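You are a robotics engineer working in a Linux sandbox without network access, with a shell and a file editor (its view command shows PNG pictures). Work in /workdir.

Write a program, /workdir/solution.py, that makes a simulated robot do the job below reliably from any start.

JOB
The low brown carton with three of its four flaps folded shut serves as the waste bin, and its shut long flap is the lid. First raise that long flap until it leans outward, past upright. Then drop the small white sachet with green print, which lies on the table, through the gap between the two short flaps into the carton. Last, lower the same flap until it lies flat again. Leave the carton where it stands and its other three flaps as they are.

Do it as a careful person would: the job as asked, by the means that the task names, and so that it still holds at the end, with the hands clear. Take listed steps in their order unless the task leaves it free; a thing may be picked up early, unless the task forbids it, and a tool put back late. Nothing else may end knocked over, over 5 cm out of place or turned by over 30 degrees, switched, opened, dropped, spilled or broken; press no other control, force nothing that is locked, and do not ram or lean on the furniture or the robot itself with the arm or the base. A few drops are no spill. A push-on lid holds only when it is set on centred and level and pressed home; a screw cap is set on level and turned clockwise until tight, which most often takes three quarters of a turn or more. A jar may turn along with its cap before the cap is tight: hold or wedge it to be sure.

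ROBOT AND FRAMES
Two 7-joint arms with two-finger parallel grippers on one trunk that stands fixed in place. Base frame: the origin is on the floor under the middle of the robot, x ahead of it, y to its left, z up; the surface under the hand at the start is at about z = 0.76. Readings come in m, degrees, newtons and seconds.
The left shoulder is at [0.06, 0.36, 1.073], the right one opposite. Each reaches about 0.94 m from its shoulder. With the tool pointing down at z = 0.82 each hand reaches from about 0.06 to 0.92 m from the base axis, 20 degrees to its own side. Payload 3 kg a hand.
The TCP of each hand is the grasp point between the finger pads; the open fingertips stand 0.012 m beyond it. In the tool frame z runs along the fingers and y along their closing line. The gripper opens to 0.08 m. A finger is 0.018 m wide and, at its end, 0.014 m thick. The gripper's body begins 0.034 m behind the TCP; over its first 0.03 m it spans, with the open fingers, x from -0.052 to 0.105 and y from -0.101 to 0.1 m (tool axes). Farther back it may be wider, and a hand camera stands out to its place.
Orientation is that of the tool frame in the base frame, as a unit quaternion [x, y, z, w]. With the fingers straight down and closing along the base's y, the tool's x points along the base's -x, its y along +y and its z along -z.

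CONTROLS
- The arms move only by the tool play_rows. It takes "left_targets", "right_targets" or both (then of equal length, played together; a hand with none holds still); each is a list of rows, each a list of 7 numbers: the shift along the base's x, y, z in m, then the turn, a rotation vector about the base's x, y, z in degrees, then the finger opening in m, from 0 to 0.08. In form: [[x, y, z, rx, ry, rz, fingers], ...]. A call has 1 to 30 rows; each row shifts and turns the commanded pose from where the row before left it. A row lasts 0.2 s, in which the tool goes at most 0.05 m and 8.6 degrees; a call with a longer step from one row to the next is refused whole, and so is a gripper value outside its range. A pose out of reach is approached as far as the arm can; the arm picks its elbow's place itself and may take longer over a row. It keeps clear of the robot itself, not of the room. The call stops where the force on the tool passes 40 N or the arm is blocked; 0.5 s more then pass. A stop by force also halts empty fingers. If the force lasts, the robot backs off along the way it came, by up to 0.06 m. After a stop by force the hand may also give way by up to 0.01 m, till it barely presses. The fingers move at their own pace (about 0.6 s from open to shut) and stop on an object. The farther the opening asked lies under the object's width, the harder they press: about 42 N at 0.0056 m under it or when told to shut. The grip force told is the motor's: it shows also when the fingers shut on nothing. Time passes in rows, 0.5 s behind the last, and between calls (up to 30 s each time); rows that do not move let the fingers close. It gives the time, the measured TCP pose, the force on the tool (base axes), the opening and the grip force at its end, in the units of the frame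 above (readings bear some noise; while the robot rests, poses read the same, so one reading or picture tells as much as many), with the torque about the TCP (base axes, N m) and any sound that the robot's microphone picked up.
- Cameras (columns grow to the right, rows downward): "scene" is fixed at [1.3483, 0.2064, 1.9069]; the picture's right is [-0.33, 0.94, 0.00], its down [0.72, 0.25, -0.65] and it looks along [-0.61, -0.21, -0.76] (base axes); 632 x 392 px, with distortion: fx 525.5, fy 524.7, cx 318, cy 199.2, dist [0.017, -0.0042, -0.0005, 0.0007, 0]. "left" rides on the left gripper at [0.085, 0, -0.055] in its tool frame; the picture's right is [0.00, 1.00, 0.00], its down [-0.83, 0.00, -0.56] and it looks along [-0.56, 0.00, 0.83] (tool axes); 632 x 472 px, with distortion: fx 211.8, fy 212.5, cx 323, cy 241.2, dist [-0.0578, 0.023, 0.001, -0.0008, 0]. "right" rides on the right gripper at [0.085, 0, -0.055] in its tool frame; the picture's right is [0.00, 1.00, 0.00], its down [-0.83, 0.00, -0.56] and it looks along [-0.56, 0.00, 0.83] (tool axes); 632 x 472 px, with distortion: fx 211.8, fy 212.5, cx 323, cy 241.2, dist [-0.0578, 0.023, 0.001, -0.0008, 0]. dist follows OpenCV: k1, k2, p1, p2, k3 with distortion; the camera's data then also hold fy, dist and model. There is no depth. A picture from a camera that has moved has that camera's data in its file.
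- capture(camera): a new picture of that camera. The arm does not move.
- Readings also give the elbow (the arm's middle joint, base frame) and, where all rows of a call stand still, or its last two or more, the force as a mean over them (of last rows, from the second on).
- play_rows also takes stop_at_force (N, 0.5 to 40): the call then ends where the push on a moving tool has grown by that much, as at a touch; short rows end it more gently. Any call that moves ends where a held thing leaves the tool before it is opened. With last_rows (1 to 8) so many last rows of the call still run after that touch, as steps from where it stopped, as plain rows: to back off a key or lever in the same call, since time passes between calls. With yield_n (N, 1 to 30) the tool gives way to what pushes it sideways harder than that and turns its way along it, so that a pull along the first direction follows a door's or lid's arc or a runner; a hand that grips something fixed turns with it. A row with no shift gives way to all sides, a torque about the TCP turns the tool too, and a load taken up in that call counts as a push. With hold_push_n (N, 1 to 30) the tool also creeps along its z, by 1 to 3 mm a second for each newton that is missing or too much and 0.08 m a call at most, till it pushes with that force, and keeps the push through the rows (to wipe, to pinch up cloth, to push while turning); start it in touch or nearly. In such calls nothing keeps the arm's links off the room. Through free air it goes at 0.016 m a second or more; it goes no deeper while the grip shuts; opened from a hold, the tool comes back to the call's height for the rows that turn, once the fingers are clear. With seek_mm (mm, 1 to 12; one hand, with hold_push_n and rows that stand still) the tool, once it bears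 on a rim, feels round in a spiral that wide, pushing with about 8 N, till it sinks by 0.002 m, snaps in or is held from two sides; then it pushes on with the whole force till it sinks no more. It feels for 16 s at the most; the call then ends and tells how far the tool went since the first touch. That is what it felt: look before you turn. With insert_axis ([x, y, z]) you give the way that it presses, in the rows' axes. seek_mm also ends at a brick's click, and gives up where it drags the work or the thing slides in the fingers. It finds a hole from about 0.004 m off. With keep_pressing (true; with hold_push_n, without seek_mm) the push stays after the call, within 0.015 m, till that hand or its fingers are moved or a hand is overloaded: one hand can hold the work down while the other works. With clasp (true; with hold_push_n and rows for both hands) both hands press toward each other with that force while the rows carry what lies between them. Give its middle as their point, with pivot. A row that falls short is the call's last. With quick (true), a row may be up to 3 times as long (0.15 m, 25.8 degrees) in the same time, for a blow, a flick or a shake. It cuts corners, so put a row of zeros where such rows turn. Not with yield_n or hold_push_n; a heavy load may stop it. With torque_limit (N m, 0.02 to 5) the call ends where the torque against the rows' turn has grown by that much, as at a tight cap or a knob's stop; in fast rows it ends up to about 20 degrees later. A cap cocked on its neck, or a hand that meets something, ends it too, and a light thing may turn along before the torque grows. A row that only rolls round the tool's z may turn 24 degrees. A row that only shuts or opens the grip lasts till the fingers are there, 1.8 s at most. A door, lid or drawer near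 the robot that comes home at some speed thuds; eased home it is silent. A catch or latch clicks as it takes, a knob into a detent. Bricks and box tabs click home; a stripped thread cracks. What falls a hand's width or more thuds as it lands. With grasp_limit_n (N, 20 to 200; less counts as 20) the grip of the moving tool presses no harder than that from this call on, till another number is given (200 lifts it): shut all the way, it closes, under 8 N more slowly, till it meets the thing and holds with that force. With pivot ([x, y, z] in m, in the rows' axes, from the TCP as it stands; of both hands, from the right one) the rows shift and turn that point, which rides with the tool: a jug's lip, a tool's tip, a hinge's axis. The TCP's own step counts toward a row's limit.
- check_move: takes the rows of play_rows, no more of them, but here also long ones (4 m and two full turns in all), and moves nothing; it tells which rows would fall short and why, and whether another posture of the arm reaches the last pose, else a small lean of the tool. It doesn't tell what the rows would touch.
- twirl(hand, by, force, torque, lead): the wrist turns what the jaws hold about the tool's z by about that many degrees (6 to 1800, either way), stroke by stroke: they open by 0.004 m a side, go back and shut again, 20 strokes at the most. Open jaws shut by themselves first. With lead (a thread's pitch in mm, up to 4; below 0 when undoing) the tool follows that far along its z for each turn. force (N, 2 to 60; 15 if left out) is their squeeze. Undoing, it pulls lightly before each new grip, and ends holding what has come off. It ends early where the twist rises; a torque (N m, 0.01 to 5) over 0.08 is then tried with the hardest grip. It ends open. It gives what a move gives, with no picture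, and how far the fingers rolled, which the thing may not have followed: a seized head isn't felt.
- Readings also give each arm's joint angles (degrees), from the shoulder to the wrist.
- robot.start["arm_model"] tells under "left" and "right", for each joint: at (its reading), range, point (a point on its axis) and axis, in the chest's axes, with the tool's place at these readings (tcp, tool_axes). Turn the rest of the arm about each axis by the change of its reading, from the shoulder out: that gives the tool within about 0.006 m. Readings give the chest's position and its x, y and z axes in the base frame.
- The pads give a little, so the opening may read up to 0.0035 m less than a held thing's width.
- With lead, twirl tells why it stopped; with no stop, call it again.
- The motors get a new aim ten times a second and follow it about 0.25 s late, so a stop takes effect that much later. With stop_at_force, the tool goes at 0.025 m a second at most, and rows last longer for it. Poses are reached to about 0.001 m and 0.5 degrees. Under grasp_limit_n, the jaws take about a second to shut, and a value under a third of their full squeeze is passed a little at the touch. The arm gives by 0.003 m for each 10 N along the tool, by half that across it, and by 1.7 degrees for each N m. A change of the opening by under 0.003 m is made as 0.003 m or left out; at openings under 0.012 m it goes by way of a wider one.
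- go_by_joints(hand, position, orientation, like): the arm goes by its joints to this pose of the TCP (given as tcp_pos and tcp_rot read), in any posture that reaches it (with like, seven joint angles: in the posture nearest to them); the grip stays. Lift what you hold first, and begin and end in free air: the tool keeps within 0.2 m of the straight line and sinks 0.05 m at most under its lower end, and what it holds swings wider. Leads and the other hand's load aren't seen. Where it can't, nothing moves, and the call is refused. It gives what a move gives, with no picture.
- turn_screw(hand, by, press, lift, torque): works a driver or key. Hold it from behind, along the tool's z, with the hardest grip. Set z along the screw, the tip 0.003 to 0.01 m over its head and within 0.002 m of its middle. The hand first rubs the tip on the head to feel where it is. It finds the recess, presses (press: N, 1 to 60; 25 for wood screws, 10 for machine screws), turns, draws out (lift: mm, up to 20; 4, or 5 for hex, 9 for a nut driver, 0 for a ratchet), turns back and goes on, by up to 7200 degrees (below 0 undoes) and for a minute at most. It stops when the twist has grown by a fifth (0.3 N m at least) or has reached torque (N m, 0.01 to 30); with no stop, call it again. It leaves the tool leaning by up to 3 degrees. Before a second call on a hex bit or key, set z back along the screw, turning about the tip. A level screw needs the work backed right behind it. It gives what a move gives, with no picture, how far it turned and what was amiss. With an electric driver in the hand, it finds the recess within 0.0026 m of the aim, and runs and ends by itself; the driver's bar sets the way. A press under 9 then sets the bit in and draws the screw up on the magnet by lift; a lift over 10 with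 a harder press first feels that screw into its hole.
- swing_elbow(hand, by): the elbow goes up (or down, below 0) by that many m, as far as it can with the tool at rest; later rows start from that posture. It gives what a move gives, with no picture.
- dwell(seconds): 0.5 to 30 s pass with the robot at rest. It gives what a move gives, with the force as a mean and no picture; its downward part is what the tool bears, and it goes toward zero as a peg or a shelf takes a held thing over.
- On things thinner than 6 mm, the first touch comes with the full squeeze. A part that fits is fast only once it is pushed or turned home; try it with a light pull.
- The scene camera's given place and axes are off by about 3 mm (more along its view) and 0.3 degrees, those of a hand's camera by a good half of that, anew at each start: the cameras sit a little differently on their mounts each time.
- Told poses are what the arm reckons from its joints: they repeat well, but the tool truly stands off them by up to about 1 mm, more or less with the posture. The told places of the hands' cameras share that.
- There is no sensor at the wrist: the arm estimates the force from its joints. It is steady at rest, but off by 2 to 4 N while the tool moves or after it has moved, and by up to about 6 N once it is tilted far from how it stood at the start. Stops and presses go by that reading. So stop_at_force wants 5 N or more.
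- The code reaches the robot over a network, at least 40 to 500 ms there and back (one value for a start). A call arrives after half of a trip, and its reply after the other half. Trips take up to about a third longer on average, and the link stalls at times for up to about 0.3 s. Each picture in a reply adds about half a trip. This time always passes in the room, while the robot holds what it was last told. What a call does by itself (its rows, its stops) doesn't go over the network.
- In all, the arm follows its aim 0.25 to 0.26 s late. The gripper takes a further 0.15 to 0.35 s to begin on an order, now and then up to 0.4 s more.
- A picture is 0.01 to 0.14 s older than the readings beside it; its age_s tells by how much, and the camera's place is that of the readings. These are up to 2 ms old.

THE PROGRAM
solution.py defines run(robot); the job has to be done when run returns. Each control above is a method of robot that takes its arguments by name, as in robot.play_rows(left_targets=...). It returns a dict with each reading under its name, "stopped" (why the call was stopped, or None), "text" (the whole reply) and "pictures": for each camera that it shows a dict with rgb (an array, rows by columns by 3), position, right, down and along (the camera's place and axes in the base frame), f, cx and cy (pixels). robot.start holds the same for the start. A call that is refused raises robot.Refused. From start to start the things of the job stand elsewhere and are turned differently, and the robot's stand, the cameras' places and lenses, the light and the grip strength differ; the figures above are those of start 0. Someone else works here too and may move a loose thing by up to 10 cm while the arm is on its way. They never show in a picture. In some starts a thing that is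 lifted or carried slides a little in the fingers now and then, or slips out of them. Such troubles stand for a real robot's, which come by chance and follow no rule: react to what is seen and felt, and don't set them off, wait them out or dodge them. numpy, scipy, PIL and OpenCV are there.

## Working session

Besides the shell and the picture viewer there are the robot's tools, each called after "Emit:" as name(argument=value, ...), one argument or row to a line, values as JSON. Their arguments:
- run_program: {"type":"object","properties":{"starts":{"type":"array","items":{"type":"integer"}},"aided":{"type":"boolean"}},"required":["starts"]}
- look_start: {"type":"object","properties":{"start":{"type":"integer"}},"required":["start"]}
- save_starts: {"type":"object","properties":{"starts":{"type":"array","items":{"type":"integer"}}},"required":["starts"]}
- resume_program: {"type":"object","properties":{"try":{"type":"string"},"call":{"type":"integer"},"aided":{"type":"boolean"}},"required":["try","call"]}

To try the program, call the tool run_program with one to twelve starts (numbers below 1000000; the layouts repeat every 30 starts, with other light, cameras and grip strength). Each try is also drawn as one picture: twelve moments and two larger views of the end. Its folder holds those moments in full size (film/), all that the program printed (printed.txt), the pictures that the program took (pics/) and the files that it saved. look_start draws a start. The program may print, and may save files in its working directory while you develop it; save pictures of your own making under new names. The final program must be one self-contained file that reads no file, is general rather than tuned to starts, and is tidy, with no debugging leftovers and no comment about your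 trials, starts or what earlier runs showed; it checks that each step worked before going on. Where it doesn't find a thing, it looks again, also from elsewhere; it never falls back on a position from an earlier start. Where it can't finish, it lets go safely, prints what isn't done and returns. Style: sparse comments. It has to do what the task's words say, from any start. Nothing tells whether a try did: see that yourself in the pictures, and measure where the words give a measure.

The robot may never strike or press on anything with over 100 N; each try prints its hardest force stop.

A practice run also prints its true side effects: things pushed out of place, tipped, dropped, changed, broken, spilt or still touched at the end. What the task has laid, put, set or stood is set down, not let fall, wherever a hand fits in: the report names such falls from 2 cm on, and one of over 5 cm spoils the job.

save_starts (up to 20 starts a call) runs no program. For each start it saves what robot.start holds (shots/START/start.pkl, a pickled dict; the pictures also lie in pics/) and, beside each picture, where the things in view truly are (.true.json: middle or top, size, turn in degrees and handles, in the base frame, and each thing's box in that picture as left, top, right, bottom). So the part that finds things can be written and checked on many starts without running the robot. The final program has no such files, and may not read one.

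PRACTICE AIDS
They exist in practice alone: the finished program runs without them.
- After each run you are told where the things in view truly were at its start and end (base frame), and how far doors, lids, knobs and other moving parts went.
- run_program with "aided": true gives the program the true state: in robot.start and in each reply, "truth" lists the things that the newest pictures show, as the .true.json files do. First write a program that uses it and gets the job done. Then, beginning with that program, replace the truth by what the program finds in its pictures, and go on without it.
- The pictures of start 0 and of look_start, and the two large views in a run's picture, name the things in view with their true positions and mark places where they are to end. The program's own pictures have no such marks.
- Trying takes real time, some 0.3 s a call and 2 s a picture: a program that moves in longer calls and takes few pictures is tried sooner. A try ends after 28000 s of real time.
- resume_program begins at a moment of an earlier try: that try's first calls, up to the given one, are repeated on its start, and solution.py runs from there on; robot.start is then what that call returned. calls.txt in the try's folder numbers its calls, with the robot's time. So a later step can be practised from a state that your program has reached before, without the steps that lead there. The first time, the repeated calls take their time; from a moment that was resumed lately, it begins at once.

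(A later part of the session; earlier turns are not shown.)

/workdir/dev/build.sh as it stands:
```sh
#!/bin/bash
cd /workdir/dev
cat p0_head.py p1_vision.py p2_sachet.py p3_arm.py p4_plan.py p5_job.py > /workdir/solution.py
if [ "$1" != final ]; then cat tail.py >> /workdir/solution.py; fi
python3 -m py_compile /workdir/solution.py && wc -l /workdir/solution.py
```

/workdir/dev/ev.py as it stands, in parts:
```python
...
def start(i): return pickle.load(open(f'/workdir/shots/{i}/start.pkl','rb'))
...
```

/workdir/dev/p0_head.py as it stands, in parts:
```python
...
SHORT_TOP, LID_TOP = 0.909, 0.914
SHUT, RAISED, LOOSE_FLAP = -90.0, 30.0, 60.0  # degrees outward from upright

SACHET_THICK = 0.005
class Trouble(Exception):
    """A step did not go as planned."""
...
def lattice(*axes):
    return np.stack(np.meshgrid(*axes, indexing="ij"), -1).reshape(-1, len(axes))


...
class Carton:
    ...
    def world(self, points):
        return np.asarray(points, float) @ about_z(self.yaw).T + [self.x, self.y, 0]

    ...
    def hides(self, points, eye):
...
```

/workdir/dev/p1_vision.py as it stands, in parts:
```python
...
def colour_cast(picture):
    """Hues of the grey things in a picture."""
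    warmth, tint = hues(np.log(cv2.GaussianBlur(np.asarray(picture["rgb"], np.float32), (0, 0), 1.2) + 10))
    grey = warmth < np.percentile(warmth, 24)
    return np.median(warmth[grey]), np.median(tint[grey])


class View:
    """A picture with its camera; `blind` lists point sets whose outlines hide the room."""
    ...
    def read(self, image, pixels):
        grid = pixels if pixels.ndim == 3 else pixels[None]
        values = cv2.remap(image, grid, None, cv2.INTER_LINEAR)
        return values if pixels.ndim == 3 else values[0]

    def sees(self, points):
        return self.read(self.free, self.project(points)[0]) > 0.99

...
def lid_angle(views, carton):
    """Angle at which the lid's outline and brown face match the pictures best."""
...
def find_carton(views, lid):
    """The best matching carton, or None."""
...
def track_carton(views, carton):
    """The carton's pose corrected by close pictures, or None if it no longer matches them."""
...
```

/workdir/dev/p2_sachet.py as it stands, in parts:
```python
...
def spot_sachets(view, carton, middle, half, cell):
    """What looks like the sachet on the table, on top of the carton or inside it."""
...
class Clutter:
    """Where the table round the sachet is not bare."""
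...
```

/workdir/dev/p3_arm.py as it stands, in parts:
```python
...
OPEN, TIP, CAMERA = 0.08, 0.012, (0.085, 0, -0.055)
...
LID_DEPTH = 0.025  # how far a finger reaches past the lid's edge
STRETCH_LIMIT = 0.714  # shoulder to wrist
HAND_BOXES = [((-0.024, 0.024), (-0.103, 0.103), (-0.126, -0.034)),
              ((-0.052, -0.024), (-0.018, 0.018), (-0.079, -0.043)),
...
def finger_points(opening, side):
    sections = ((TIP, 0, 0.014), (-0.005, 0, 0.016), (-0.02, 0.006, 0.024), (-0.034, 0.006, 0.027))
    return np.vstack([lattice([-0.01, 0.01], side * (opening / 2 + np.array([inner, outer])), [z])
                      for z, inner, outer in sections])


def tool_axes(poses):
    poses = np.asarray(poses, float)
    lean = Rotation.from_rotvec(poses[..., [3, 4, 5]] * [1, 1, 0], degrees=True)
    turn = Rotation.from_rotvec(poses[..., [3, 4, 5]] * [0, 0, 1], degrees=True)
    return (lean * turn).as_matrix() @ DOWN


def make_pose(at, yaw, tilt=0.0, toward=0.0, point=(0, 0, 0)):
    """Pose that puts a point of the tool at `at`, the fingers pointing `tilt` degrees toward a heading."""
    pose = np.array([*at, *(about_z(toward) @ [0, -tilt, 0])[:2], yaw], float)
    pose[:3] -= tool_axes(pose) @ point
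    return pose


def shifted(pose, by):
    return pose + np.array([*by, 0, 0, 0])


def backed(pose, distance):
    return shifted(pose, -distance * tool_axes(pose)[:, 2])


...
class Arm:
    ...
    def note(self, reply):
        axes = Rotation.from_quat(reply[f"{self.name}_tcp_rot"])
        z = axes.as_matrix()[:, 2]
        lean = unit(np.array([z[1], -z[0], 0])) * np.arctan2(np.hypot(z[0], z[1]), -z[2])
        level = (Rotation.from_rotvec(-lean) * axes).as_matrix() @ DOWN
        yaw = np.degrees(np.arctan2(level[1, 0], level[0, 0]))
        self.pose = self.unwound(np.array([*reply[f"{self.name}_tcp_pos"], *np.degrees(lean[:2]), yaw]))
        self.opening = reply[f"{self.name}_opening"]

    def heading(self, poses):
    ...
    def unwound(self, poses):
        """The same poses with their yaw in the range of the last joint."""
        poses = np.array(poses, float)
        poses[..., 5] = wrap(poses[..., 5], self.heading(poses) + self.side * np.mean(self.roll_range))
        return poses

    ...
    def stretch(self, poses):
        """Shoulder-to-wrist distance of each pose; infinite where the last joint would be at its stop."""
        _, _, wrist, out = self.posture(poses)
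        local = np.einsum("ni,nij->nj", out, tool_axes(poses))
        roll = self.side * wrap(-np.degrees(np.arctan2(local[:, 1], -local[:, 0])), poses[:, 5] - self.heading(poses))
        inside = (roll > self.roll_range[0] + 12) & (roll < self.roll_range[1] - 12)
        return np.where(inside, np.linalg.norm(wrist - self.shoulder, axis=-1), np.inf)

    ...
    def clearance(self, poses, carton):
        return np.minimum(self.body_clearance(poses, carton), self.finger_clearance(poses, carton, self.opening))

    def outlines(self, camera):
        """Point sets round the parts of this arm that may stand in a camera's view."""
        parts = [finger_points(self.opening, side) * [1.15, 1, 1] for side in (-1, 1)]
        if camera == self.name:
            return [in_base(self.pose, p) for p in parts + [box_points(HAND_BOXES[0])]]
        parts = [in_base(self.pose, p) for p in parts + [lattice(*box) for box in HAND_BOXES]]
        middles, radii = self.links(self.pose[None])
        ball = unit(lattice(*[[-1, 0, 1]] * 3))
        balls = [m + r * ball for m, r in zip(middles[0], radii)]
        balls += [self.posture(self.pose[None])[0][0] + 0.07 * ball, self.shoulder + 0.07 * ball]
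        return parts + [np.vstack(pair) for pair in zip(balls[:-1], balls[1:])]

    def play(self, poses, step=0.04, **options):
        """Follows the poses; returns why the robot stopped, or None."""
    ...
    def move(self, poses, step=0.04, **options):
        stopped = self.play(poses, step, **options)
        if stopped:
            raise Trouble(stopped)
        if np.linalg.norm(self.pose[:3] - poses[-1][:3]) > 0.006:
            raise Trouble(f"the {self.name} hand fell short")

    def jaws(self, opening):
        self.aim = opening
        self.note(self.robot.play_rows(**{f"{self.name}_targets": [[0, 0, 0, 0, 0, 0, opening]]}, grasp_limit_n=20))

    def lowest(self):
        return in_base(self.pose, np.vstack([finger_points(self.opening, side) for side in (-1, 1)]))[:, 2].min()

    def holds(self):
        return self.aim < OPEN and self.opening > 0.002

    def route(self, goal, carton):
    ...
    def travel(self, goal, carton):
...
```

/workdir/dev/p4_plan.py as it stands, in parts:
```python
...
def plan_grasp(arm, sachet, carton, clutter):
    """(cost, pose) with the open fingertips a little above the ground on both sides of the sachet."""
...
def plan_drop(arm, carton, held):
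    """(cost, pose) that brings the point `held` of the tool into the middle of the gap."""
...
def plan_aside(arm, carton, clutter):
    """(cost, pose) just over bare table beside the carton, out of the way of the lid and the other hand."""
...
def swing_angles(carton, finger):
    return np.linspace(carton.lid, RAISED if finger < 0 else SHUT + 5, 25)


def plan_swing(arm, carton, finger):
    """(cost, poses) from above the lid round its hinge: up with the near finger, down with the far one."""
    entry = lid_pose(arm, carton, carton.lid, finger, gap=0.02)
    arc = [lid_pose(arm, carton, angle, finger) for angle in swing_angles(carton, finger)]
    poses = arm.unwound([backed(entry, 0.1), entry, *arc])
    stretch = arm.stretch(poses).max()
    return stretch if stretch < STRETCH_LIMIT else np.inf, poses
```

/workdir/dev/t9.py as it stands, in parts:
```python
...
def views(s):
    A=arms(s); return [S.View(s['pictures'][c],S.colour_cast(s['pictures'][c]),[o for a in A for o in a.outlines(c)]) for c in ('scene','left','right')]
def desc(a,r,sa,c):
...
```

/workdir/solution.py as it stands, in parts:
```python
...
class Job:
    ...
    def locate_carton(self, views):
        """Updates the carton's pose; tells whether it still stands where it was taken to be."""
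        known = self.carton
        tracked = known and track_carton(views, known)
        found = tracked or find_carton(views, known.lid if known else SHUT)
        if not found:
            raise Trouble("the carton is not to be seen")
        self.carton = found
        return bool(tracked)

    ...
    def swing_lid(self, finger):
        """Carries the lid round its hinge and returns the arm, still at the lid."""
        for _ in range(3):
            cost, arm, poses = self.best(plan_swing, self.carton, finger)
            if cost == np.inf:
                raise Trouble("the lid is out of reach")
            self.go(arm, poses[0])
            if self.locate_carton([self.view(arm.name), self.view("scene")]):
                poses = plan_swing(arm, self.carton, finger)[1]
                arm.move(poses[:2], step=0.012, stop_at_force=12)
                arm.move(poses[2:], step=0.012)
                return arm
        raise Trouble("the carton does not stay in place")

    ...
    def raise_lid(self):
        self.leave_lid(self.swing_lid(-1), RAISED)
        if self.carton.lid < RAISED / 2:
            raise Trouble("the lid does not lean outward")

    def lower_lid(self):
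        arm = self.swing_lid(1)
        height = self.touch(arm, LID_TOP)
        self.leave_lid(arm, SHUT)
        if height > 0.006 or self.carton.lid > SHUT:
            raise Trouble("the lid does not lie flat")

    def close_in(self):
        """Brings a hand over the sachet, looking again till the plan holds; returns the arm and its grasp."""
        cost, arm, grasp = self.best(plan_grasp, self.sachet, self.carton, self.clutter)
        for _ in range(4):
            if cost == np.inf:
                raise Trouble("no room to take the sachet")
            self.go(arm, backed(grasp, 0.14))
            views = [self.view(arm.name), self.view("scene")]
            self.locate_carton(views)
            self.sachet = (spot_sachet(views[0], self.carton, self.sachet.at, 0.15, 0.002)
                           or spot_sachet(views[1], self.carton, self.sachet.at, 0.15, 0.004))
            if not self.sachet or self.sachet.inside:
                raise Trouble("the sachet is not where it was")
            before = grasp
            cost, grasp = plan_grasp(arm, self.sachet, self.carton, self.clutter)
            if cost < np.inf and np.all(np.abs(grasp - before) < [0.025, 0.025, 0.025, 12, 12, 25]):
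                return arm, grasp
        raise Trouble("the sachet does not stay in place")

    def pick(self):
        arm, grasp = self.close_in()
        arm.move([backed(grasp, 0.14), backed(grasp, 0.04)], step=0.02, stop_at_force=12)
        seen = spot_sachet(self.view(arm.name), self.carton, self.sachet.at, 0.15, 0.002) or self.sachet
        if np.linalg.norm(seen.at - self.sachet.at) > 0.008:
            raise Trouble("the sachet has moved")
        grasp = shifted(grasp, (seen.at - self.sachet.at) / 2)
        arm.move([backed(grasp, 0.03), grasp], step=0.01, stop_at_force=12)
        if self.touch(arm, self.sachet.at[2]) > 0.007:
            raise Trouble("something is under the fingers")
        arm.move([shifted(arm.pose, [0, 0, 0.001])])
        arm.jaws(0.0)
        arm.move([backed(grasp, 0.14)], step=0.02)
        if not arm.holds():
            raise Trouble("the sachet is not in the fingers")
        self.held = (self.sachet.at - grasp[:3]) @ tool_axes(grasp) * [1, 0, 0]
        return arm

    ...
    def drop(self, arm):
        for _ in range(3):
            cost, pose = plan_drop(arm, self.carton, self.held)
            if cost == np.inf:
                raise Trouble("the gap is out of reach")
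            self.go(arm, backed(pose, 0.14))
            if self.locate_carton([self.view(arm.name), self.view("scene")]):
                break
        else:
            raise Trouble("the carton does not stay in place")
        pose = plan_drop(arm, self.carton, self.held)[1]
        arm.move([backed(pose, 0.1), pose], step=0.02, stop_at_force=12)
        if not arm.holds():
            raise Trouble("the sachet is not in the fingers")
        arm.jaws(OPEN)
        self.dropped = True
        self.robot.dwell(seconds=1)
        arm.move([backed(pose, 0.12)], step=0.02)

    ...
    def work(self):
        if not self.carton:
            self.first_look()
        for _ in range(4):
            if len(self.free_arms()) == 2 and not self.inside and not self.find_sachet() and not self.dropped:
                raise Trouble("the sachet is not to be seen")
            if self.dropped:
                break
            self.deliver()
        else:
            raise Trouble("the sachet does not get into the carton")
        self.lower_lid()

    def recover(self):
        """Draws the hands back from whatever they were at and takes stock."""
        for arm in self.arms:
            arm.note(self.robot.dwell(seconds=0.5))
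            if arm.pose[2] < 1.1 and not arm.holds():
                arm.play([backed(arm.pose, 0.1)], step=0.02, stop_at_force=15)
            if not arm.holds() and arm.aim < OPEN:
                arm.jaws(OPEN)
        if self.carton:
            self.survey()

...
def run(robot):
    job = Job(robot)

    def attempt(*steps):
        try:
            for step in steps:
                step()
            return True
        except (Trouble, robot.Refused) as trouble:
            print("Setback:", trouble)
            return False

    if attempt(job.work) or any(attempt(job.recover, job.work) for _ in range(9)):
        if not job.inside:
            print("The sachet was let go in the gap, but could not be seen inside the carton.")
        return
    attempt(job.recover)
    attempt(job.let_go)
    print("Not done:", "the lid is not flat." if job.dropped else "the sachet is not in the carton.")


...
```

```bash
cd /workdir/dev && python3 - <<'EOF'
s=open('p3_arm.py').read()
s=s.replace("STRETCH_LIMIT = 0.714  # shoulder to wrist\n","FOLD_LIMIT, STRETCH_LIMIT = 0.235, 0.714  # shoulder to wrist\nREST_JOINTS = [0, -36, 0, 130, 0, 85, -96]\n")
s=s.replace('''        self.opening = reply[f"{self.name}_opening"]
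''','''        self.opening, self.joints = reply[f"{self.name}_opening"], reply[f"{self.name}_joint angles"]
''')
s=s.replace('''"""Shoulder-to-wrist distance of each pose; infinite where the last joint would be at its stop."""''','''"""Shoulder-to-wrist distance of each pose; infinite where the elbow or last joint would be at its stop."""''')
s=s.replace('''        inside = (roll > self.roll_range[0] + 12) & (roll < self.roll_range[1] - 12)
        return np.where(inside, np.linalg.norm(wrist - self.shoulder, axis=-1), np.inf)''','''        span = np.linalg.norm(wrist - self.shoulder, axis=-1)
        inside = (roll > self.roll_range[0] + 12) & (roll < self.roll_range[1] - 12)
        return np.where(inside & (span > FOLD_LIMIT), span, np.inf)''')
s=s.replace('''        parts = [finger_points(self.opening, side) * [1.15, 1, 1] for side in (-1, 1)]
''','''        parts = [finger_points(self.opening, side) * [1.15, 1, 1] for side in (-1, 1)]
        if self.shut():
            parts.append(lattice([-0.04, 0.04], [-0.015, 0.015], [-0.015, 0.02]))
''')
s=s.replace('''    def holds(self):
        return self.aim < OPEN and self.opening > 0.002
''','''    def shut(self):
        return self.aim < OPEN

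    def holds(self):
        return self.shut() and self.opening > 0.001
''')
s+='''
    def park(self, carton):
        if np.linalg.norm(self.pose[:3] - self.rest[:3]) > 0.01:
            self.travel(self.rest, carton)
        if max(abs(self.joints[0]), abs(self.joints[2])) > 75:
            turn = Rotation.from_matrix(tool_axes(self.rest)).as_quat()
            self.note(self.robot.go_by_joints(hand=self.name, position=self.rest[:3].tolist(),
                                              orientation=turn.tolist(), like=REST_JOINTS))
'''
open('p3_arm.py','w').write(s)
EOF
cat > p5_job.py <<'EOF'


class Job:
    def __init__(self, robot):
        self.robot = robot
        self.arms = [Arm(robot, "left"), Arm(robot, "right")]
        self.casts = {camera: colour_cast(picture) for camera, picture in robot.start["pictures"].items()}
        self.carton = self.sachet = self.clutter = self.held = None
        self.trail, self.refuted = [], []  # where the sachet has lately been, and where it proved not to be
        self.dropped = False

    def view(self, camera, picture=None):
        picture = picture or self.robot.capture(camera=camera)["pictures"][camera]
        return View(picture, self.casts[camera], [part for arm in self.arms for part in arm.outlines(camera)])

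    def holder(self):
        return next((arm for arm in self.arms if arm.shut()), None)

    def best(self, plan, *args):
        """(cost, pose or poses, arm) for the empty hand that does best with a planner."""
        return min(((*plan(arm, *args), arm) for arm in self.arms if not arm.shut()), key=lambda entry: entry[0])

    def park(self, keep=None):
        for arm in self.arms:
            if arm is not keep and not arm.shut():
                arm.park(self.carton)

    def go(self, arm, pose):
        self.park(keep=arm)
        if arm.shut():
            self.trail.append(pose[:2])
        arm.travel(pose, self.carton)

    def first_look(self):
        views = [self.view(camera, picture) for camera, picture in self.robot.start["pictures"].items()]
        self.carton = find_carton(views, SHUT)
        for yaw, x in ((90, 0.42), (45, 0.55), (135, 0.35)):
            if self.carton:
                return
            for arm in self.arms:
                arm.move([arm.unwound(make_pose([x, arm.rest[1], 1.28], -arm.side * yaw))])
            self.carton = find_carton([self.view(camera) for camera in self.casts], SHUT)
        if not self.carton:
            raise Trouble("the carton is not to be seen")

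    def locate_carton(self, views):
        """Updates the carton's pose; tells whether it still stands where it was taken to be."""
        tracked = track_carton(views, self.carton)
        found = tracked or find_carton(views, self.carton.lid)
        if not found:
            raise Trouble("the carton is not to be seen")
        self.carton = found
        return bool(tracked)

    def survey(self):
        """Looks at the carton and its lid with all cameras, the empty hands at rest."""
        self.park()
        views = [self.view(camera) for camera in self.casts]
        self.locate_carton(views)
        angle = lid_angle(views, self.carton)
        if abs(angle - self.carton.lid) > 10:
            self.carton = replace(self.carton, lid=angle)
        return views

    def outlooks(self):
        """Sets of pictures from one place after another, each with the area to search in it."""
        over_gap = [(0, 0, 1.05), (0, 0.05, 1.05), (0, -0.05, 1.05)]
        around = [(u, side * v, 1.15) for side in (1, -1) for u, v in ((0.3, 0.15), (0.1, 0.3), (-0.2, 0.3), (0.1, 0.55))]
        for spot in (over_gap + [None] if self.dropped else [None] + over_gap) + around:
            if spot is None:
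                yield self.survey(), ((self.carton.x, self.carton.y), 0.7, 0.003)
                continue
            spot = self.carton.world(spot)
            cost, pose, arm = self.best(plan_look, self.carton, spot)
            if cost < np.inf:
                self.go(arm, pose)
                yield [self.view(arm.name)], (spot, 0.25, 0.002)

    def credit(self, sachet):
        """How far to believe in a find, by its looks and by where the sachet can have got to."""
        def nearest(places, default):
            return min((np.linalg.norm(sachet.at[:2] - place[:2]) for place in places), default=default)

        if nearest([arm.shoulder for arm in self.arms], 0) > 0.95 or nearest(self.refuted, 1) < 0.03:
            return 0
        return sachet.score - 1.5 * max(nearest(self.trail, 0) - 0.15, 0)

    def spot(self, views, *area):
        found = [sachet for view in views for sachet in spot_sachets(view, self.carton, *area)]
        return max((sachet for sachet in found if self.credit(sachet) > 0.6), key=self.credit, default=None)

    def find_sachet(self):
        """Searches the table, the carton's top and its inside."""
        for views, area in self.outlooks():
            self.sachet = self.spot(views, *area)
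            if self.sachet:
                self.dropped, self.trail = self.sachet.inside, [self.sachet.at]
                self.clutter = Clutter(views, self.carton, self.sachet.at)
                return
        self.trail, self.refuted = [], []
        if not self.dropped:
            raise Trouble("the sachet is not to be seen")

    def swing_lid(self, finger):
        """Carries the lid round its hinge and returns the arm, still at the lid."""
        for _ in range(3):
            cost, poses, arm = self.best(plan_swing, self.carton, finger)
            if cost == np.inf:
                raise Trouble("the lid is out of reach")
            self.go(arm, poses[0])
            if self.locate_carton([self.view(arm.name), self.view("scene")]):
                break
        else:
            raise Trouble("the carton does not stay in place")
        above, entry, *arc = plan_swing(arm, self.carton, finger)[1]
        arm.move([above, entry], step=0.012, stop_at_force=12)
        try:
            arm.move(arc, step=0.015)
        finally:
            reached = np.linalg.norm(np.array(arc)[:, :3] - arm.pose[:3], axis=1).argmin()
            self.carton = replace(self.carton, lid=swing_angles(self.carton, finger)[reached])
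        return arm

    def raise_lid(self):
        self.swing_lid(-1).draw_back(0.1)
        self.survey()
        if self.carton.lid < LEANING:
            raise Trouble("the lid does not lean outward")

    def lower_lid(self):
        arm = self.swing_lid(1)
        height = arm.feel_for(LID_TOP)
        self.carton = replace(self.carton, lid=SHUT)
        arm.draw_back(0.1)
        self.survey()
        if height > 0.006 or self.carton.lid > SHUT:
            raise Trouble("the lid does not lie flat")

    def look_again(self, arm, both=True):
        """Finds the sachet near where it was, with the hand's camera unless that can't see the place."""
        views = [self.view(arm.name), self.view("scene")]
        self.locate_carton(views)
        place = self.sachet.at[None] + [0, 0, SACHET_THICK]
        hidden = self.carton.hides(place, views[0].eye)[0] or not views[0].sees(place)[0]
        sachet = self.spot(views if hidden else views[:1], self.sachet.at, 0.16, 0.0015)
        if not sachet or sachet.inside:
            self.refuted.append(self.sachet.at)
            raise Trouble("the sachet is not where it was")
        self.sachet, self.trail = sachet, [sachet.at]

    def close_in(self):
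        """Brings a hand over the sachet, first high, then low, till the plan holds; returns the arm and its grasp."""
        cost, grasp, arm = self.best(plan_grasp, self.sachet, self.carton, self.clutter)
        for look in range(5):
            if cost == np.inf:
                raise Trouble("no room to take the sachet")
            over = backed(grasp, 0.14)
            self.go(arm, over if look else shifted(over, [0, 0, max(1.03 - over[2], 0)]))
            self.look_again(arm)
            before = grasp
            cost, grasp = plan_grasp(arm, self.sachet, self.carton, self.clutter)
            if look and cost < np.inf and np.all(np.abs(grasp - before) < [0.025, 0.025, 0.025, 12, 12, 25]):
                return arm, grasp
        raise Trouble("the sachet does not stay in place")

    def pick(self):
        arm, grasp = self.close_in()
        arm.move([backed(grasp, 0.14), backed(grasp, 0.05)], step=0.02, stop_at_force=12)
        seen = self.spot([self.view(arm.name)], self.sachet.at, 0.16, 0.0015)
        if seen and np.linalg.norm(seen.at - self.sachet.at) > 0.01:
            raise Trouble("the sachet has moved")
        arm.move([grasp], step=0.01, stop_at_force=12)
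        if arm.feel_for(self.sachet.at[2]) > 0.008:
            raise Trouble("something is under the fingers")
        arm.move([shifted(arm.pose, [0, 0, 0.001])])
        self.held = (self.sachet.at - arm.pose[:3]) @ tool_axes(arm.pose) * [1, 0, 0]
        arm.jaws(0.0)
        arm.draw_back(0.14)
        if not arm.holds():
            raise Trouble("the sachet is not firmly in the fingers")

    def hold_aside(self, arm):
        cost, pose = plan_aside(arm, self.carton, self.clutter)
        if cost == np.inf:
            raise Trouble("no room beside the carton")
        self.go(arm, backed(pose, 0.2))
        return pose

    def set_down(self, arm):
        arm.play([self.hold_aside(arm)], step=0.01, stop_at_force=10)
        arm.jaws(OPEN)
        arm.draw_back(0.14)

    def drop(self, arm):
        for _ in range(3):
            cost, pose = plan_drop(arm, self.carton, self.held)
            if cost == np.inf:
                raise Trouble("the gap is out of reach")
            self.go(arm, backed(pose, 0.14))
            if self.locate_carton([self.view(arm.name), self.view("scene")]):
                break
        else:
            raise Trouble("the carton does not stay in place")
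        pose = plan_drop(arm, self.carton, self.held)[1]
        arm.move([backed(pose, 0.1), pose], step=0.02, stop_at_force=12)
        self.dropped = arm.holds()
        arm.jaws(OPEN)
        self.robot.dwell(seconds=1)
        arm.draw_back(0.12)

    def lid_in_the_way(self):
        """Whether the sachet had better be taken up with the lid down."""
        shut, raised = (self.best(plan_grasp, self.sachet, replace(self.carton, lid=lid), self.clutter)[0]
                        for lid in (SHUT, max(self.carton.lid, RAISED)))
        return raised > shut + (0.3 if self.carton.lid == SHUT else 2.0)

    def deliver(self):
        """Raises the lid and drops the sachet into the gap, from whatever state they are in."""
        if not self.holder() and self.lid_in_the_way():
            if self.carton.lid > SHUT:
                self.lower_lid()
            self.pick()
        if self.carton.lid < LEANING:
            if self.holder() and self.best(plan_swing, self.carton, -1)[0] == np.inf:
                self.set_down(self.holder())
                self.find_sachet()
            elif self.holder():
                self.hold_aside(self.holder())
            self.raise_lid()
        if not self.holder():
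            self.pick()
        self.drop(self.holder())

    def work(self):
        if not self.carton:
            self.first_look()
        for _ in range(4):
            if not self.holder() and not (self.sachet and self.sachet.inside):
                self.find_sachet()
            if self.dropped:
                return self.lower_lid()
            self.deliver()
        raise Trouble("the sachet does not get into the carton")

    def recover(self):
        """Draws the hands back from whatever they were at and takes stock."""
        for arm in self.arms:
            arm.note(self.robot.dwell(seconds=0.5))
            if arm.pose[2] < (0.9 if arm.shut() else 1.1):
                arm.play([backed(arm.pose, 0.1)], step=0.02, stop_at_force=15)
        # Jaws that read as empty may still pinch a thin edge, so they open only just over the table.
        if self.holder() and not self.holder().holds():
            self.set_down(self.holder())
        if self.carton:
            self.survey()

    def let_go(self):
        if self.holder():
            self.set_down(self.holder())
        if self.carton:
            self.park()


def run(robot):
    job = Job(robot)

    def attempt(*steps):
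        try:
            for step in steps:
                step()
            return True
        except (Trouble, robot.Refused) as trouble:
            print("Setback:", trouble)
            return False

    if attempt(job.work) or any(attempt(job.recover, job.work) for _ in range(9)):
        if not job.sachet:
            print("The sachet was let go in the gap, but could not be seen inside the carton.")
        return
    attempt(job.recover)
    attempt(job.let_go)
    print("Not done:", "the lid is not flat." if job.dropped else "the sachet is not in the carton.")
EOF
python3 - <<'EOF'
s=open('/workdir/dev/p5_job.py').read().replace("def look_again(self, arm, both=True)","def look_again(self, arm)")
open('/workdir/dev/p5_job.py','w').write(s)
s=open('/workdir/dev/p0_head.py').read()
s=s.replace("SHUT, RAISED, LOOSE_FLAP = -90.0, 30.0, 60.0","SHUT, LEANING, RAISED, LOOSE_FLAP = -90.0, 15.0, 30.0, 60.0")
open('/workdir/dev/p0_head.py','w').write(s)
s=open('/workdir/dev/p3_arm.py').read()
s=s.replace('''    def jaws(self, opening):''','''    def draw_back(self, distance):
        self.move([backed(self.pose, distance)], step=0.02)

    def feel_for(self, ground):
        """Lowers the fingertips till they bear on something; returns their height over the ground expected."""
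        for _ in range(2):
            self.play([shifted(self.pose, [0, 0, ground - self.lowest() - 0.006])], step=0.002, stop_at_force=6)
            if self.lowest() < ground + 0.004:
                break
        return self.lowest() - ground

    def jaws(self, opening):''')
open('/workdir/dev/p3_arm.py','w').write(s)
EOF
cat > tail.py <<'EOF'


# ---- development logging ----
import pickle as _pickle, builtins as _b
np.set_printoptions(precision=3, suppress=True, linewidth=250)
_T, _L, _V, _N = {}, [], [], [0]
def _log(*a): _L.append(" ".join(str(x) for x in a))
def print(*a):
    _log(*a); _b.print(*[str(x)[:110] for x in a])
def _truth(reply):
    for t in reply.get("truth", []) or []:
        _T[t["name"]] = t
def _g(n, k): return _T.get(n, {}).get(k)
def _state():
    if not _T: return ""
    return f"   TRUE {_g('small stock carton','centre')} {_g('small stock carton','yaw')} lid {_g('small stock carton back flap','now')} sachet {_g('fennel sachet','centre')}"
class _Spy:
    def __init__(self, robot):
        self._r, self.start, self.Refused = robot, robot.start, robot.Refused
        _truth(robot.start)
    def __getattr__(self, name):
        def call(**kw):
            reply = getattr(self._r, name)(**kw)
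            _truth(reply); _N[0] += 1
            if name in ("play_rows", "go_by_joints"):
                h = kw.get("hand") or ("left" if "left_targets" in kw else "right")
                _log(f"   #{_N[0]} {h[0]} t{reply['clock']} n{len(kw.get(h+'_targets', []))} {reply[h+'_tcp_pos']} F{reply[h+'_contact_force']} o{reply[h+'_opening']} J{[round(j) for j in reply[h+'_joint angles']]}", (reply["stopped"] or "").replace("the force on the tool changed by as much as was asked", "touch")[:120].split(";")[0], [l for l in reply["text"].split("\n") if "sound" in l or "heard" in l] or "")
            return reply
        return call
def _s(s): return s and f"{s.at} yaw {s.yaw:.0f} {s.size} {s.score:.2f} {'inside' if s.inside else ''}"
def _wrap(cls, name):
    f = getattr(cls, name)
    def g(self, *a, **k):
        if name not in ("locate_carton", "survey", "feel_for", "view", "look_again", "spot"): _log(">", name)
        r = f(self, *a, **k)
        if name in ("locate_carton", "survey"):
            c = self.carton; _log(f"  {name} {r is True} {c.x:.4f} {c.y:.4f} {c.yaw:.1f} lid {c.lid}", _state())
        if name == "view": _V.append(dict(n=_N[0], camera=a[0], picture={k: v for k, v in r.picture.items()}, free=r.free > 0, cast=self.casts[a[0]], truth=dict(_T), carton=self.carton and (self.carton.x, self.carton.y, self.carton.yaw, self.carton.lid)))
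        if name == "feel_for": _log("  touch %.4f" % r)
        if name == "spot": _log("  spot", _s(r), _state())
        if name == "close_in": _log("  grasp", r[0].name, r[1], "clear %.3f" % r[0].clearance(r[1][None], self.carton)[0])
        return r
    setattr(cls, name, g)
for _n in "view spot locate_carton survey find_sachet raise_lid lower_lid close_in pick hold_aside set_down drop recover let_go".split():
    _wrap(Job, _n)
_wrap(Arm, "feel_for")
_run = run
def run(robot):
    try:
        _run(_Spy(robot))
    finally:
        _log("END", _state())
        open("log.txt", "w").write("\n".join(_L) + "\n")
        if _T: _pickle.dump(_V, open("views.pkl", "wb"))
EOF
./build.sh; df -h /workdir | tail -1
```

```text
1091 /workdir/solution.py
/dev/vda        252G  1.7G   80G   3% /
```

Emit:
run_program(
  starts=[3,13,18,21,22,1,4,5],
  aided=true,
)

```text
start 3: the program ran to its end; ended at 181 s after 86 calls; force stops 0; side effects: none; picture: runs/008_start3/film.png
truly, at the start (base frame, m): small stock carton back flap middle [0.687, -0.131, 0.912], turned to -90.0 degrees (shut -90.0, open 60.0); fennel sachet middle [0.751, 0.092, 0.763]; small stock carton middle [0.618, -0.131, 0.833], turned -90.0 degrees; small stock carton front flap middle [0.422, -0.131, 0.946], turned to 60.0 degrees (shut -90.0, open 60.0); small stock carton right flap middle [0.618, -0.25, 0.907], turned to -90.0 degrees (shut -90.0, open 60.0); small stock carton left flap middle [0.618, -0.013, 0.907], turned to -90.0 degrees (shut -90.0, open 60.0); thin parcel tape roll middle [0.5, 0.2, 0.778], turned -90.0 degrees
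truly, at the end (base frame, m): small stock carton back flap middle [0.687, -0.131, 0.912], turned to -90.0 degrees (shut -90.0, open 60.0); small stock carton middle [0.618, -0.131, 0.833], turned -90.0 degrees; small stock carton front flap middle [0.422, -0.131, 0.946], turned to 60.0 degrees (shut -90.0, open 60.0); small stock carton right flap middle [0.618, -0.25, 0.907], turned to -90.0 degrees (shut -90.0, open 60.0)
truly, parts that move: small stock carton back flap turns from -90 (shut) to 60 (open) degrees: -90 at the start, -90 to 31.9 on the way, -90 at the end; small stock carton front flap turns from -90 (shut) to 60 (open) degrees: 60 at the start, 60 to 60 on the way, 60 at the end; small stock carton right flap turns from -90 (shut) to 60 (open) degrees: -90 at the start, -90 to -90 on the way, -90 at the end; small stock carton left flap turns from -90 (shut) to 60 (open) degrees: -90 at the start, -90 to -90 on the way, -90 at the end
Setback: the sachet has moved
Setback: the sachet has moved

start 13: the program ran to its end; ended at 106 s after 52 calls; force stops 0; side effects: none; picture: runs/008_start13/film.png
truly, at the start (base frame, m): small stock carton back flap middle [0.516, -0.095, 0.912], turned to -90.0 degrees (shut -90.0, open 60.0); fennel sachet middle [0.701, 0.142, 0.763]; small stock carton middle [0.447, -0.102, 0.833], turned -84.0 degrees; small stock carton right flap middle [0.459, -0.22, 0.907], turned to -90.0 degrees (shut -90.0, open 60.0); small stock carton left flap middle [0.435, 0.016, 0.907], turned to -90.0 degrees (shut -90.0, open 60.0); narrow foam corner middle [0.714, -0.457, 0.822], turned 146.0 degrees
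truly, at the end (base frame, m): small stock carton back flap middle [0.515, -0.095, 0.912], turned to -90.0 degrees (shut -90.0, open 60.0); small stock carton middle [0.447, -0.102, 0.833], turned -84.0 degrees; small stock carton right flap middle [0.459, -0.22, 0.907], turned to -90.0 degrees (shut -90.0, open 60.0); small stock carton front flap middle [0.252, -0.122, 0.946], turned to 60.0 degrees (shut -90.0, open 60.0); small kraft card middle [0.654, 0.478, 0.852], turned -90.0 degrees
truly, parts that move: small stock carton back flap turns from -90 (shut) to 60 (open) degrees: -90 at the start, -90 to 32.6 on the way, -90 at the end; small stock carton right flap turns from -90 (shut) to 60 (open) degrees: -90 at the start, -90 to -90 on the way, -90 at the end; small stock carton left flap turns from -90 (shut) to 60 (open) degrees: -90 at the start, -90 to -90 on the way, -90 at the end; small stock carton front flap turns from -90 (shut) to 60 (open) degrees: 60 at the start, 60 to 60 on the way, 60 at the end

start 18: the program ran to its end; ended at 110 s after 51 calls; force stops 0; side effects: none; picture: runs/008_start18/film.png
truly, at the start (base frame, m): small stock carton back flap middle [0.679, -0.013, 0.912], turned to -90.0 degrees (shut -90.0, open 60.0); fennel sachet middle [0.801, 0.142, 0.763]; small stock carton middle [0.61, -0.009, 0.833], turned -93.0 degrees; small stock carton right flap middle [0.604, -0.127, 0.907], turned to -90.0 degrees (shut -90.0, open 60.0); small stock carton left flap middle [0.616, 0.109, 0.907], turned to -90.0 degrees (shut -90.0, open 60.0); small stock carton front flap middle [0.414, 0.0, 0.946], turned to 60.0 degrees (shut -90.0, open 60.0); small kraft card middle [0.754,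 0.478, 0.852], turned -90.0 degrees; medium kraft card middle [0.773, 0.494, 0.85], turned -81.0 degrees; medium kraft card middle [0.774, 0.496, 0.849], turned -79.0 degrees; medium kraft card middle [0.775, 0.498, 0.848], turned -85.0 degrees; medium kraft card middle [0.771, 0.499, 0.846], turned -79.0 degrees; medium kraft card middle [0.772, 0.494, 0.842], turned -82.0 degrees; thin parcel tape roll middle [0.55, 0.25, 0.778], turned -90.0 degrees; medium kraft card middle [0.769, 0.499, 0.841], turned -81.0 degrees; medium kraft card middle [0.771, 0.497, 0.835], turned -82.0 degrees
truly, at the end (base frame, m): small stock carton back flap middle [0.679, -0.013, 0.912], turned to -90.0 degrees (shut -90.0, open 60.0); small stock carton middle [0.61, -0.009, 0.833], turned -93.0 degrees
truly, parts that move: small stock carton back flap turns from -90 (shut) to 60 (open) degrees: -90 at the start, -90 to 31.5 on the way, -90 at the end; small stock carton right flap turns from -90 (shut) to 60 (open) degrees: -90 at the start, -90 to -90 on the way, -90 at the end; small stock carton left flap turns from -90 (shut) to 60 (open) degrees: -90 at the start, -90 to -90 on the way, -90 at the end; small stock carton front flap turns from -90 (shut) to 60 (open) degrees: 60 at the start, 60 to 60 on the way, 60 at the end

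start 21: the program ran to its end; ended at 118 s after 52 calls; force stops 0; side effects: none; picture: runs/008_start21/film.png
truly, at the start (base frame, m): small stock carton back flap middle [0.525, -0.088, 0.912], turned to -90.0 degrees (shut -90.0, open 60.0); fennel sachet middle [0.601, 0.142, 0.763]; small stock carton middle [0.456, -0.085, 0.833], turned -93.0 degrees; small stock carton left flap middle [0.461, 0.033, 0.907], turned to -90.0 degrees (shut -90.0, open 60.0); small stock carton right flap middle [0.451, -0.203, 0.907], turned to -90.0 degrees (shut -90.0, open 60.0); small stock carton front flap middle [0.26, -0.076, 0.946], turned to 60.0 degrees (shut -90.0, open 60.0)
truly, at the end (base frame, m): small stock carton back flap middle [0.525, -0.088, 0.912], turned to -90.0 degrees (shut -90.0, open 60.0); small stock carton middle [0.456, -0.085, 0.833], turned -93.0 degrees; small stock carton right flap middle [0.451, -0.203, 0.907], turned to -90.0 degrees (shut -90.0, open 60.0); small kraft card middle [0.554, 0.479, 0.852], turned -90.0 degrees; medium kraft card middle [0.573, 0.494, 0.85], turned -81.0 degrees; medium kraft card middle [0.574, 0.496, 0.849], turned -79.0 degrees; medium kraft card middle [0.569, 0.496, 0.847], turned -82.0 degrees; medium kraft card middle [0.575, 0.498, 0.848], turned -85.0 degrees; medium kraft card middle [0.57, 0.499, 0.846], turned -79.0 degrees; medium kraft card middle [0.572, 0.5, 0.844], turned -83.0 degrees; foam corner middle [0.562, -0.653, 0.877], turned 162.0 degrees; medium card bundle middle [0.594, 0.516, 0.826], turned -83.0 degrees; narrow foam corner middle [0.614, -0.456, 0.822], turned 146.0 degrees
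truly, parts that move: small stock carton back flap turns from -90 (shut) to 60 (open) degrees: -90 at the start, -90 to 31.9 on the way, -90 at the end; small stock carton left flap turns from -90 (shut) to 60 (open) degrees: -90 at the start, -90 to -90 on the way, -90 at the end; small stock carton right flap turns from -90 (shut) to 60 (open) degrees: -90 at the start, -90 to -90 on the way, -90 at the end; small stock carton front flap turns from -90 (shut) to 60 (open) degrees: 60 at the start, 60 to 60 on the way, 60 at the end

start 22: the program ran to its end; ended at 103 s after 82 calls; force stops 0; side effects: none; picture: runs/008_start22/film.png
truly, at the start (base frame, m): small stock carton back flap middle [0.672, -0.104, 0.912], turned to -90.0 degrees (shut -90.0, open 60.0); fennel sachet middle [0.801, 0.092, 0.763]; small stock carton middle [0.603, -0.105, 0.833], turned -89.0 degrees; small stock carton front flap middle [0.407, -0.108, 0.946], turned to 60.0 degrees (shut -90.0, open 60.0); small stock carton right flap middle [0.605, -0.223, 0.907], turned to -90.0 degrees (shut -90.0, open 60.0); small stock carton left flap middle [0.601, 0.013, 0.907], turned to -90.0 degrees (shut -90.0, open 60.0)
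truly, at the end (base frame, m): small stock carton back flap middle [0.672, -0.104, 0.912], turned to -90.0 degrees (shut -90.0, open 60.0); fennel sachet middle [0.801, 0.092, 0.763]; small stock carton middle [0.603, -0.105, 0.833], turned -89.0 degrees; small stock carton right flap middle [0.605, -0.223, 0.907], turned to -90.0 degrees (shut -90.0, open 60.0); small stock carton front flap middle [0.407, -0.108, 0.946], turned to 60.0 degrees (shut -90.0, open 60.0)
truly, parts that move: small stock carton back flap turns from -90 (shut) to 60 (open) degrees: -90 at the start, -90 to -90 on the way, -90 at the end; small stock carton front flap turns from -90 (shut) to 60 (open) degrees: 60 at the start, 60 to 60 on the way, 60 at the end; small stock carton right flap turns from -90 (shut) to 60 (open) degrees: -90 at the start, -90 to -90 on the way, -90 at the end; small stock carton left flap turns from -90 (shut) to 60 (open) degrees: -90 at the start, -90 to -90 on the way, -90 at the end
Setback: no clear way for the left hand
Setback: no clear way for the left hand
Setback: no clear way for the left hand
Setback: no clear way for the left hand
Setback: no clear way for the left hand
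Setback: no clear way for the left hand
Setback: no clear way for the left hand
Setback: no clear way for the left hand
Setback: no clear way for the left hand
Setback: no clear way for the left hand
Not done: the sachet is not in the carton.

start 1: the program ran to its end; ended at 99 s after 50 calls; force stops 0; side effects: none; picture: runs/008_start1/film.png
truly, at the start (base frame, m): small stock carton back flap middle [0.684, -0.14, 0.912], turned to -90.0 degrees (shut -90.0, open 60.0); fennel sachet middle [0.801, 0.092, 0.763]; small stock carton middle [0.615, -0.138, 0.833], turned -92.0 degrees; small stock carton left flap middle [0.619, -0.02, 0.907], turned to -90.0 degrees (shut -90.0, open 60.0); small stock carton right flap middle [0.611, -0.256, 0.907], turned to -90.0 degrees (shut -90.0, open 60.0); thin parcel tape roll middle [0.55, 0.2, 0.778], turned -90.0 degrees; small kraft card middle [0.754, 0.429, 0.852], turned -90.0 degrees; medium kraft card middle [0.773, 0.444, 0.85], turned -81.0 degrees; medium kraft card middle [0.774, 0.446, 0.849], turned -79.0 degrees; small stock carton front flap middle [0.419, -0.132, 0.946], turned to 60.0 degrees (shut -90.0, open 60.0)
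truly, at the end (base frame, m): small stock carton back flap middle [0.684, -0.14, 0.912], turned to -90.0 degrees (shut -90.0, open 60.0); small stock carton middle [0.615, -0.138, 0.833], turned -92.0 degrees; small stock carton front flap middle [0.419, -0.131, 0.946], turned to 60.0 degrees (shut -90.0, open 60.0); small stock carton right flap middle [0.611, -0.256, 0.907], turned to -90.0 degrees (shut -90.0, open 60.0)
truly, parts that move: small stock carton back flap turns from -90 (shut) to 60 (open) degrees: -90 at the start, -90 to 31.9 on the way, -90 at the end; small stock carton left flap turns from -90 (shut) to 60 (open) degrees: -90 at the start, -90 to -90 on the way, -90 at the end; small stock carton right flap turns from -90 (shut) to 60 (open) degrees: -90 at the start, -90 to -90 on the way, -90 at the end; small stock carton front flap turns from -90 (shut) to 60 (open) degrees: 60 at the start, 60 to 60 on the way, 60 at the end

start 4: the program ran to its end; ended at 121 s after 50 calls; force stops 0; side effects: none; picture: runs/008_start4/film.png
truly, at the start (base frame, m): small stock carton back flap middle [0.695, -0.164, 0.912], turned to -90.0 degrees (shut -90.0, open 60.0); fennel sachet middle [0.801, 0.092, 0.763]; small stock carton middle [0.626, -0.16, 0.833], turned -93.0 degrees; small stock carton right flap middle [0.619, -0.278, 0.907], turned to -90.0 degrees (shut -90.0, open 60.0); small stock carton front flap middle [0.43, -0.148, 0.946], turned to 60.0 degrees (shut -90.0, open 60.0); small stock carton left flap middle [0.633, -0.042, 0.907], turned to -90.0 degrees (shut -90.0, open 60.0); thin parcel tape roll middle [0.55, 0.2, 0.778], turned -90.0 degrees; small kraft card middle [0.754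, 0.429, 0.852], turned -90.0 degrees
truly, at the end (base frame, m): small stock carton back flap middle [0.695, -0.164, 0.912], turned to -90.0 degrees (shut -90.0, open 60.0); small stock carton middle [0.626, -0.16, 0.833], turned -93.0 degrees; small stock carton front flap middle [0.43, -0.148, 0.946], turned to 60.0 degrees (shut -90.0, open 60.0); small stock carton right flap middle [0.619, -0.278, 0.907], turned to -90.0 degrees (shut -90.0, open 60.0)
truly, parts that move: small stock carton back flap turns from -90 (shut) to 60 (open) degrees: -90 at the start, -90 to 30.8 on the way, -90 at the end; small stock carton right flap turns from -90 (shut) to 60 (open) degrees: -90 at the start, -90 to -90 on the way, -90 at the end; small stock carton front flap turns from -90 (shut) to 60 (open) degrees: 60 at the start, 60 to 60 on the way, 60 at the end; small stock carton left flap turns from -90 (shut) to 60 (open) degrees: -90 at the start, -90 to -90 on the way, -90 at the end

start 5: the program ran to its end; ended at 108 s after 52 calls; force stops 0; side effects: none; picture: runs/008_start5/film.png
truly, at the start (base frame, m): small stock carton back flap middle [0.621, -0.062, 0.912], turned to -90.0 degrees (shut -90.0, open 60.0); fennel sachet middle [0.801, 0.142, 0.763]; small stock carton middle [0.552, -0.069, 0.833], turned -84.0 degrees; small stock carton left flap middle [0.54, 0.049, 0.907], turned to -90.0 degrees (shut -90.0, open 60.0); small stock carton right flap middle [0.564, -0.187, 0.907], turned to -90.0 degrees (shut -90.0, open 60.0); thin parcel tape roll middle [0.55, 0.25, 0.778], turned -90.0 degrees; small stock carton front flap middle [0.357, -0.089, 0.946], turned to 60.0 degrees (shut -90.0, open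 60.0)
truly, at the end (base frame, m): small stock carton back flap middle [0.621, -0.062, 0.912], turned to -90.0 degrees (shut -90.0, open 60.0); small stock carton middle [0.552, -0.069, 0.833], turned -84.0 degrees; small stock carton right flap middle [0.564, -0.187, 0.907], turned to -90.0 degrees (shut -90.0, open 60.0); small stock carton front flap middle [0.357, -0.089, 0.946], turned to 60.0 degrees (shut -90.0, open 60.0)
truly, parts that move: small stock carton back flap turns from -90 (shut) to 60 (open) degrees: -90 at the start, -90 to 32 on the way, -90 at the end; small stock carton left flap turns from -90 (shut) to 60 (open) degrees: -90 at the start, -90 to -90 on the way, -90 at the end; small stock carton right flap turns from -90 (shut) to 60 (open) degrees: -90 at the start, -90 to -90 on the way, -90 at the end; small stock carton front flap turns from -90 (shut) to 60 (open) degrees: 60 at the start, 60 to 60 on the way, 60 at the end
```

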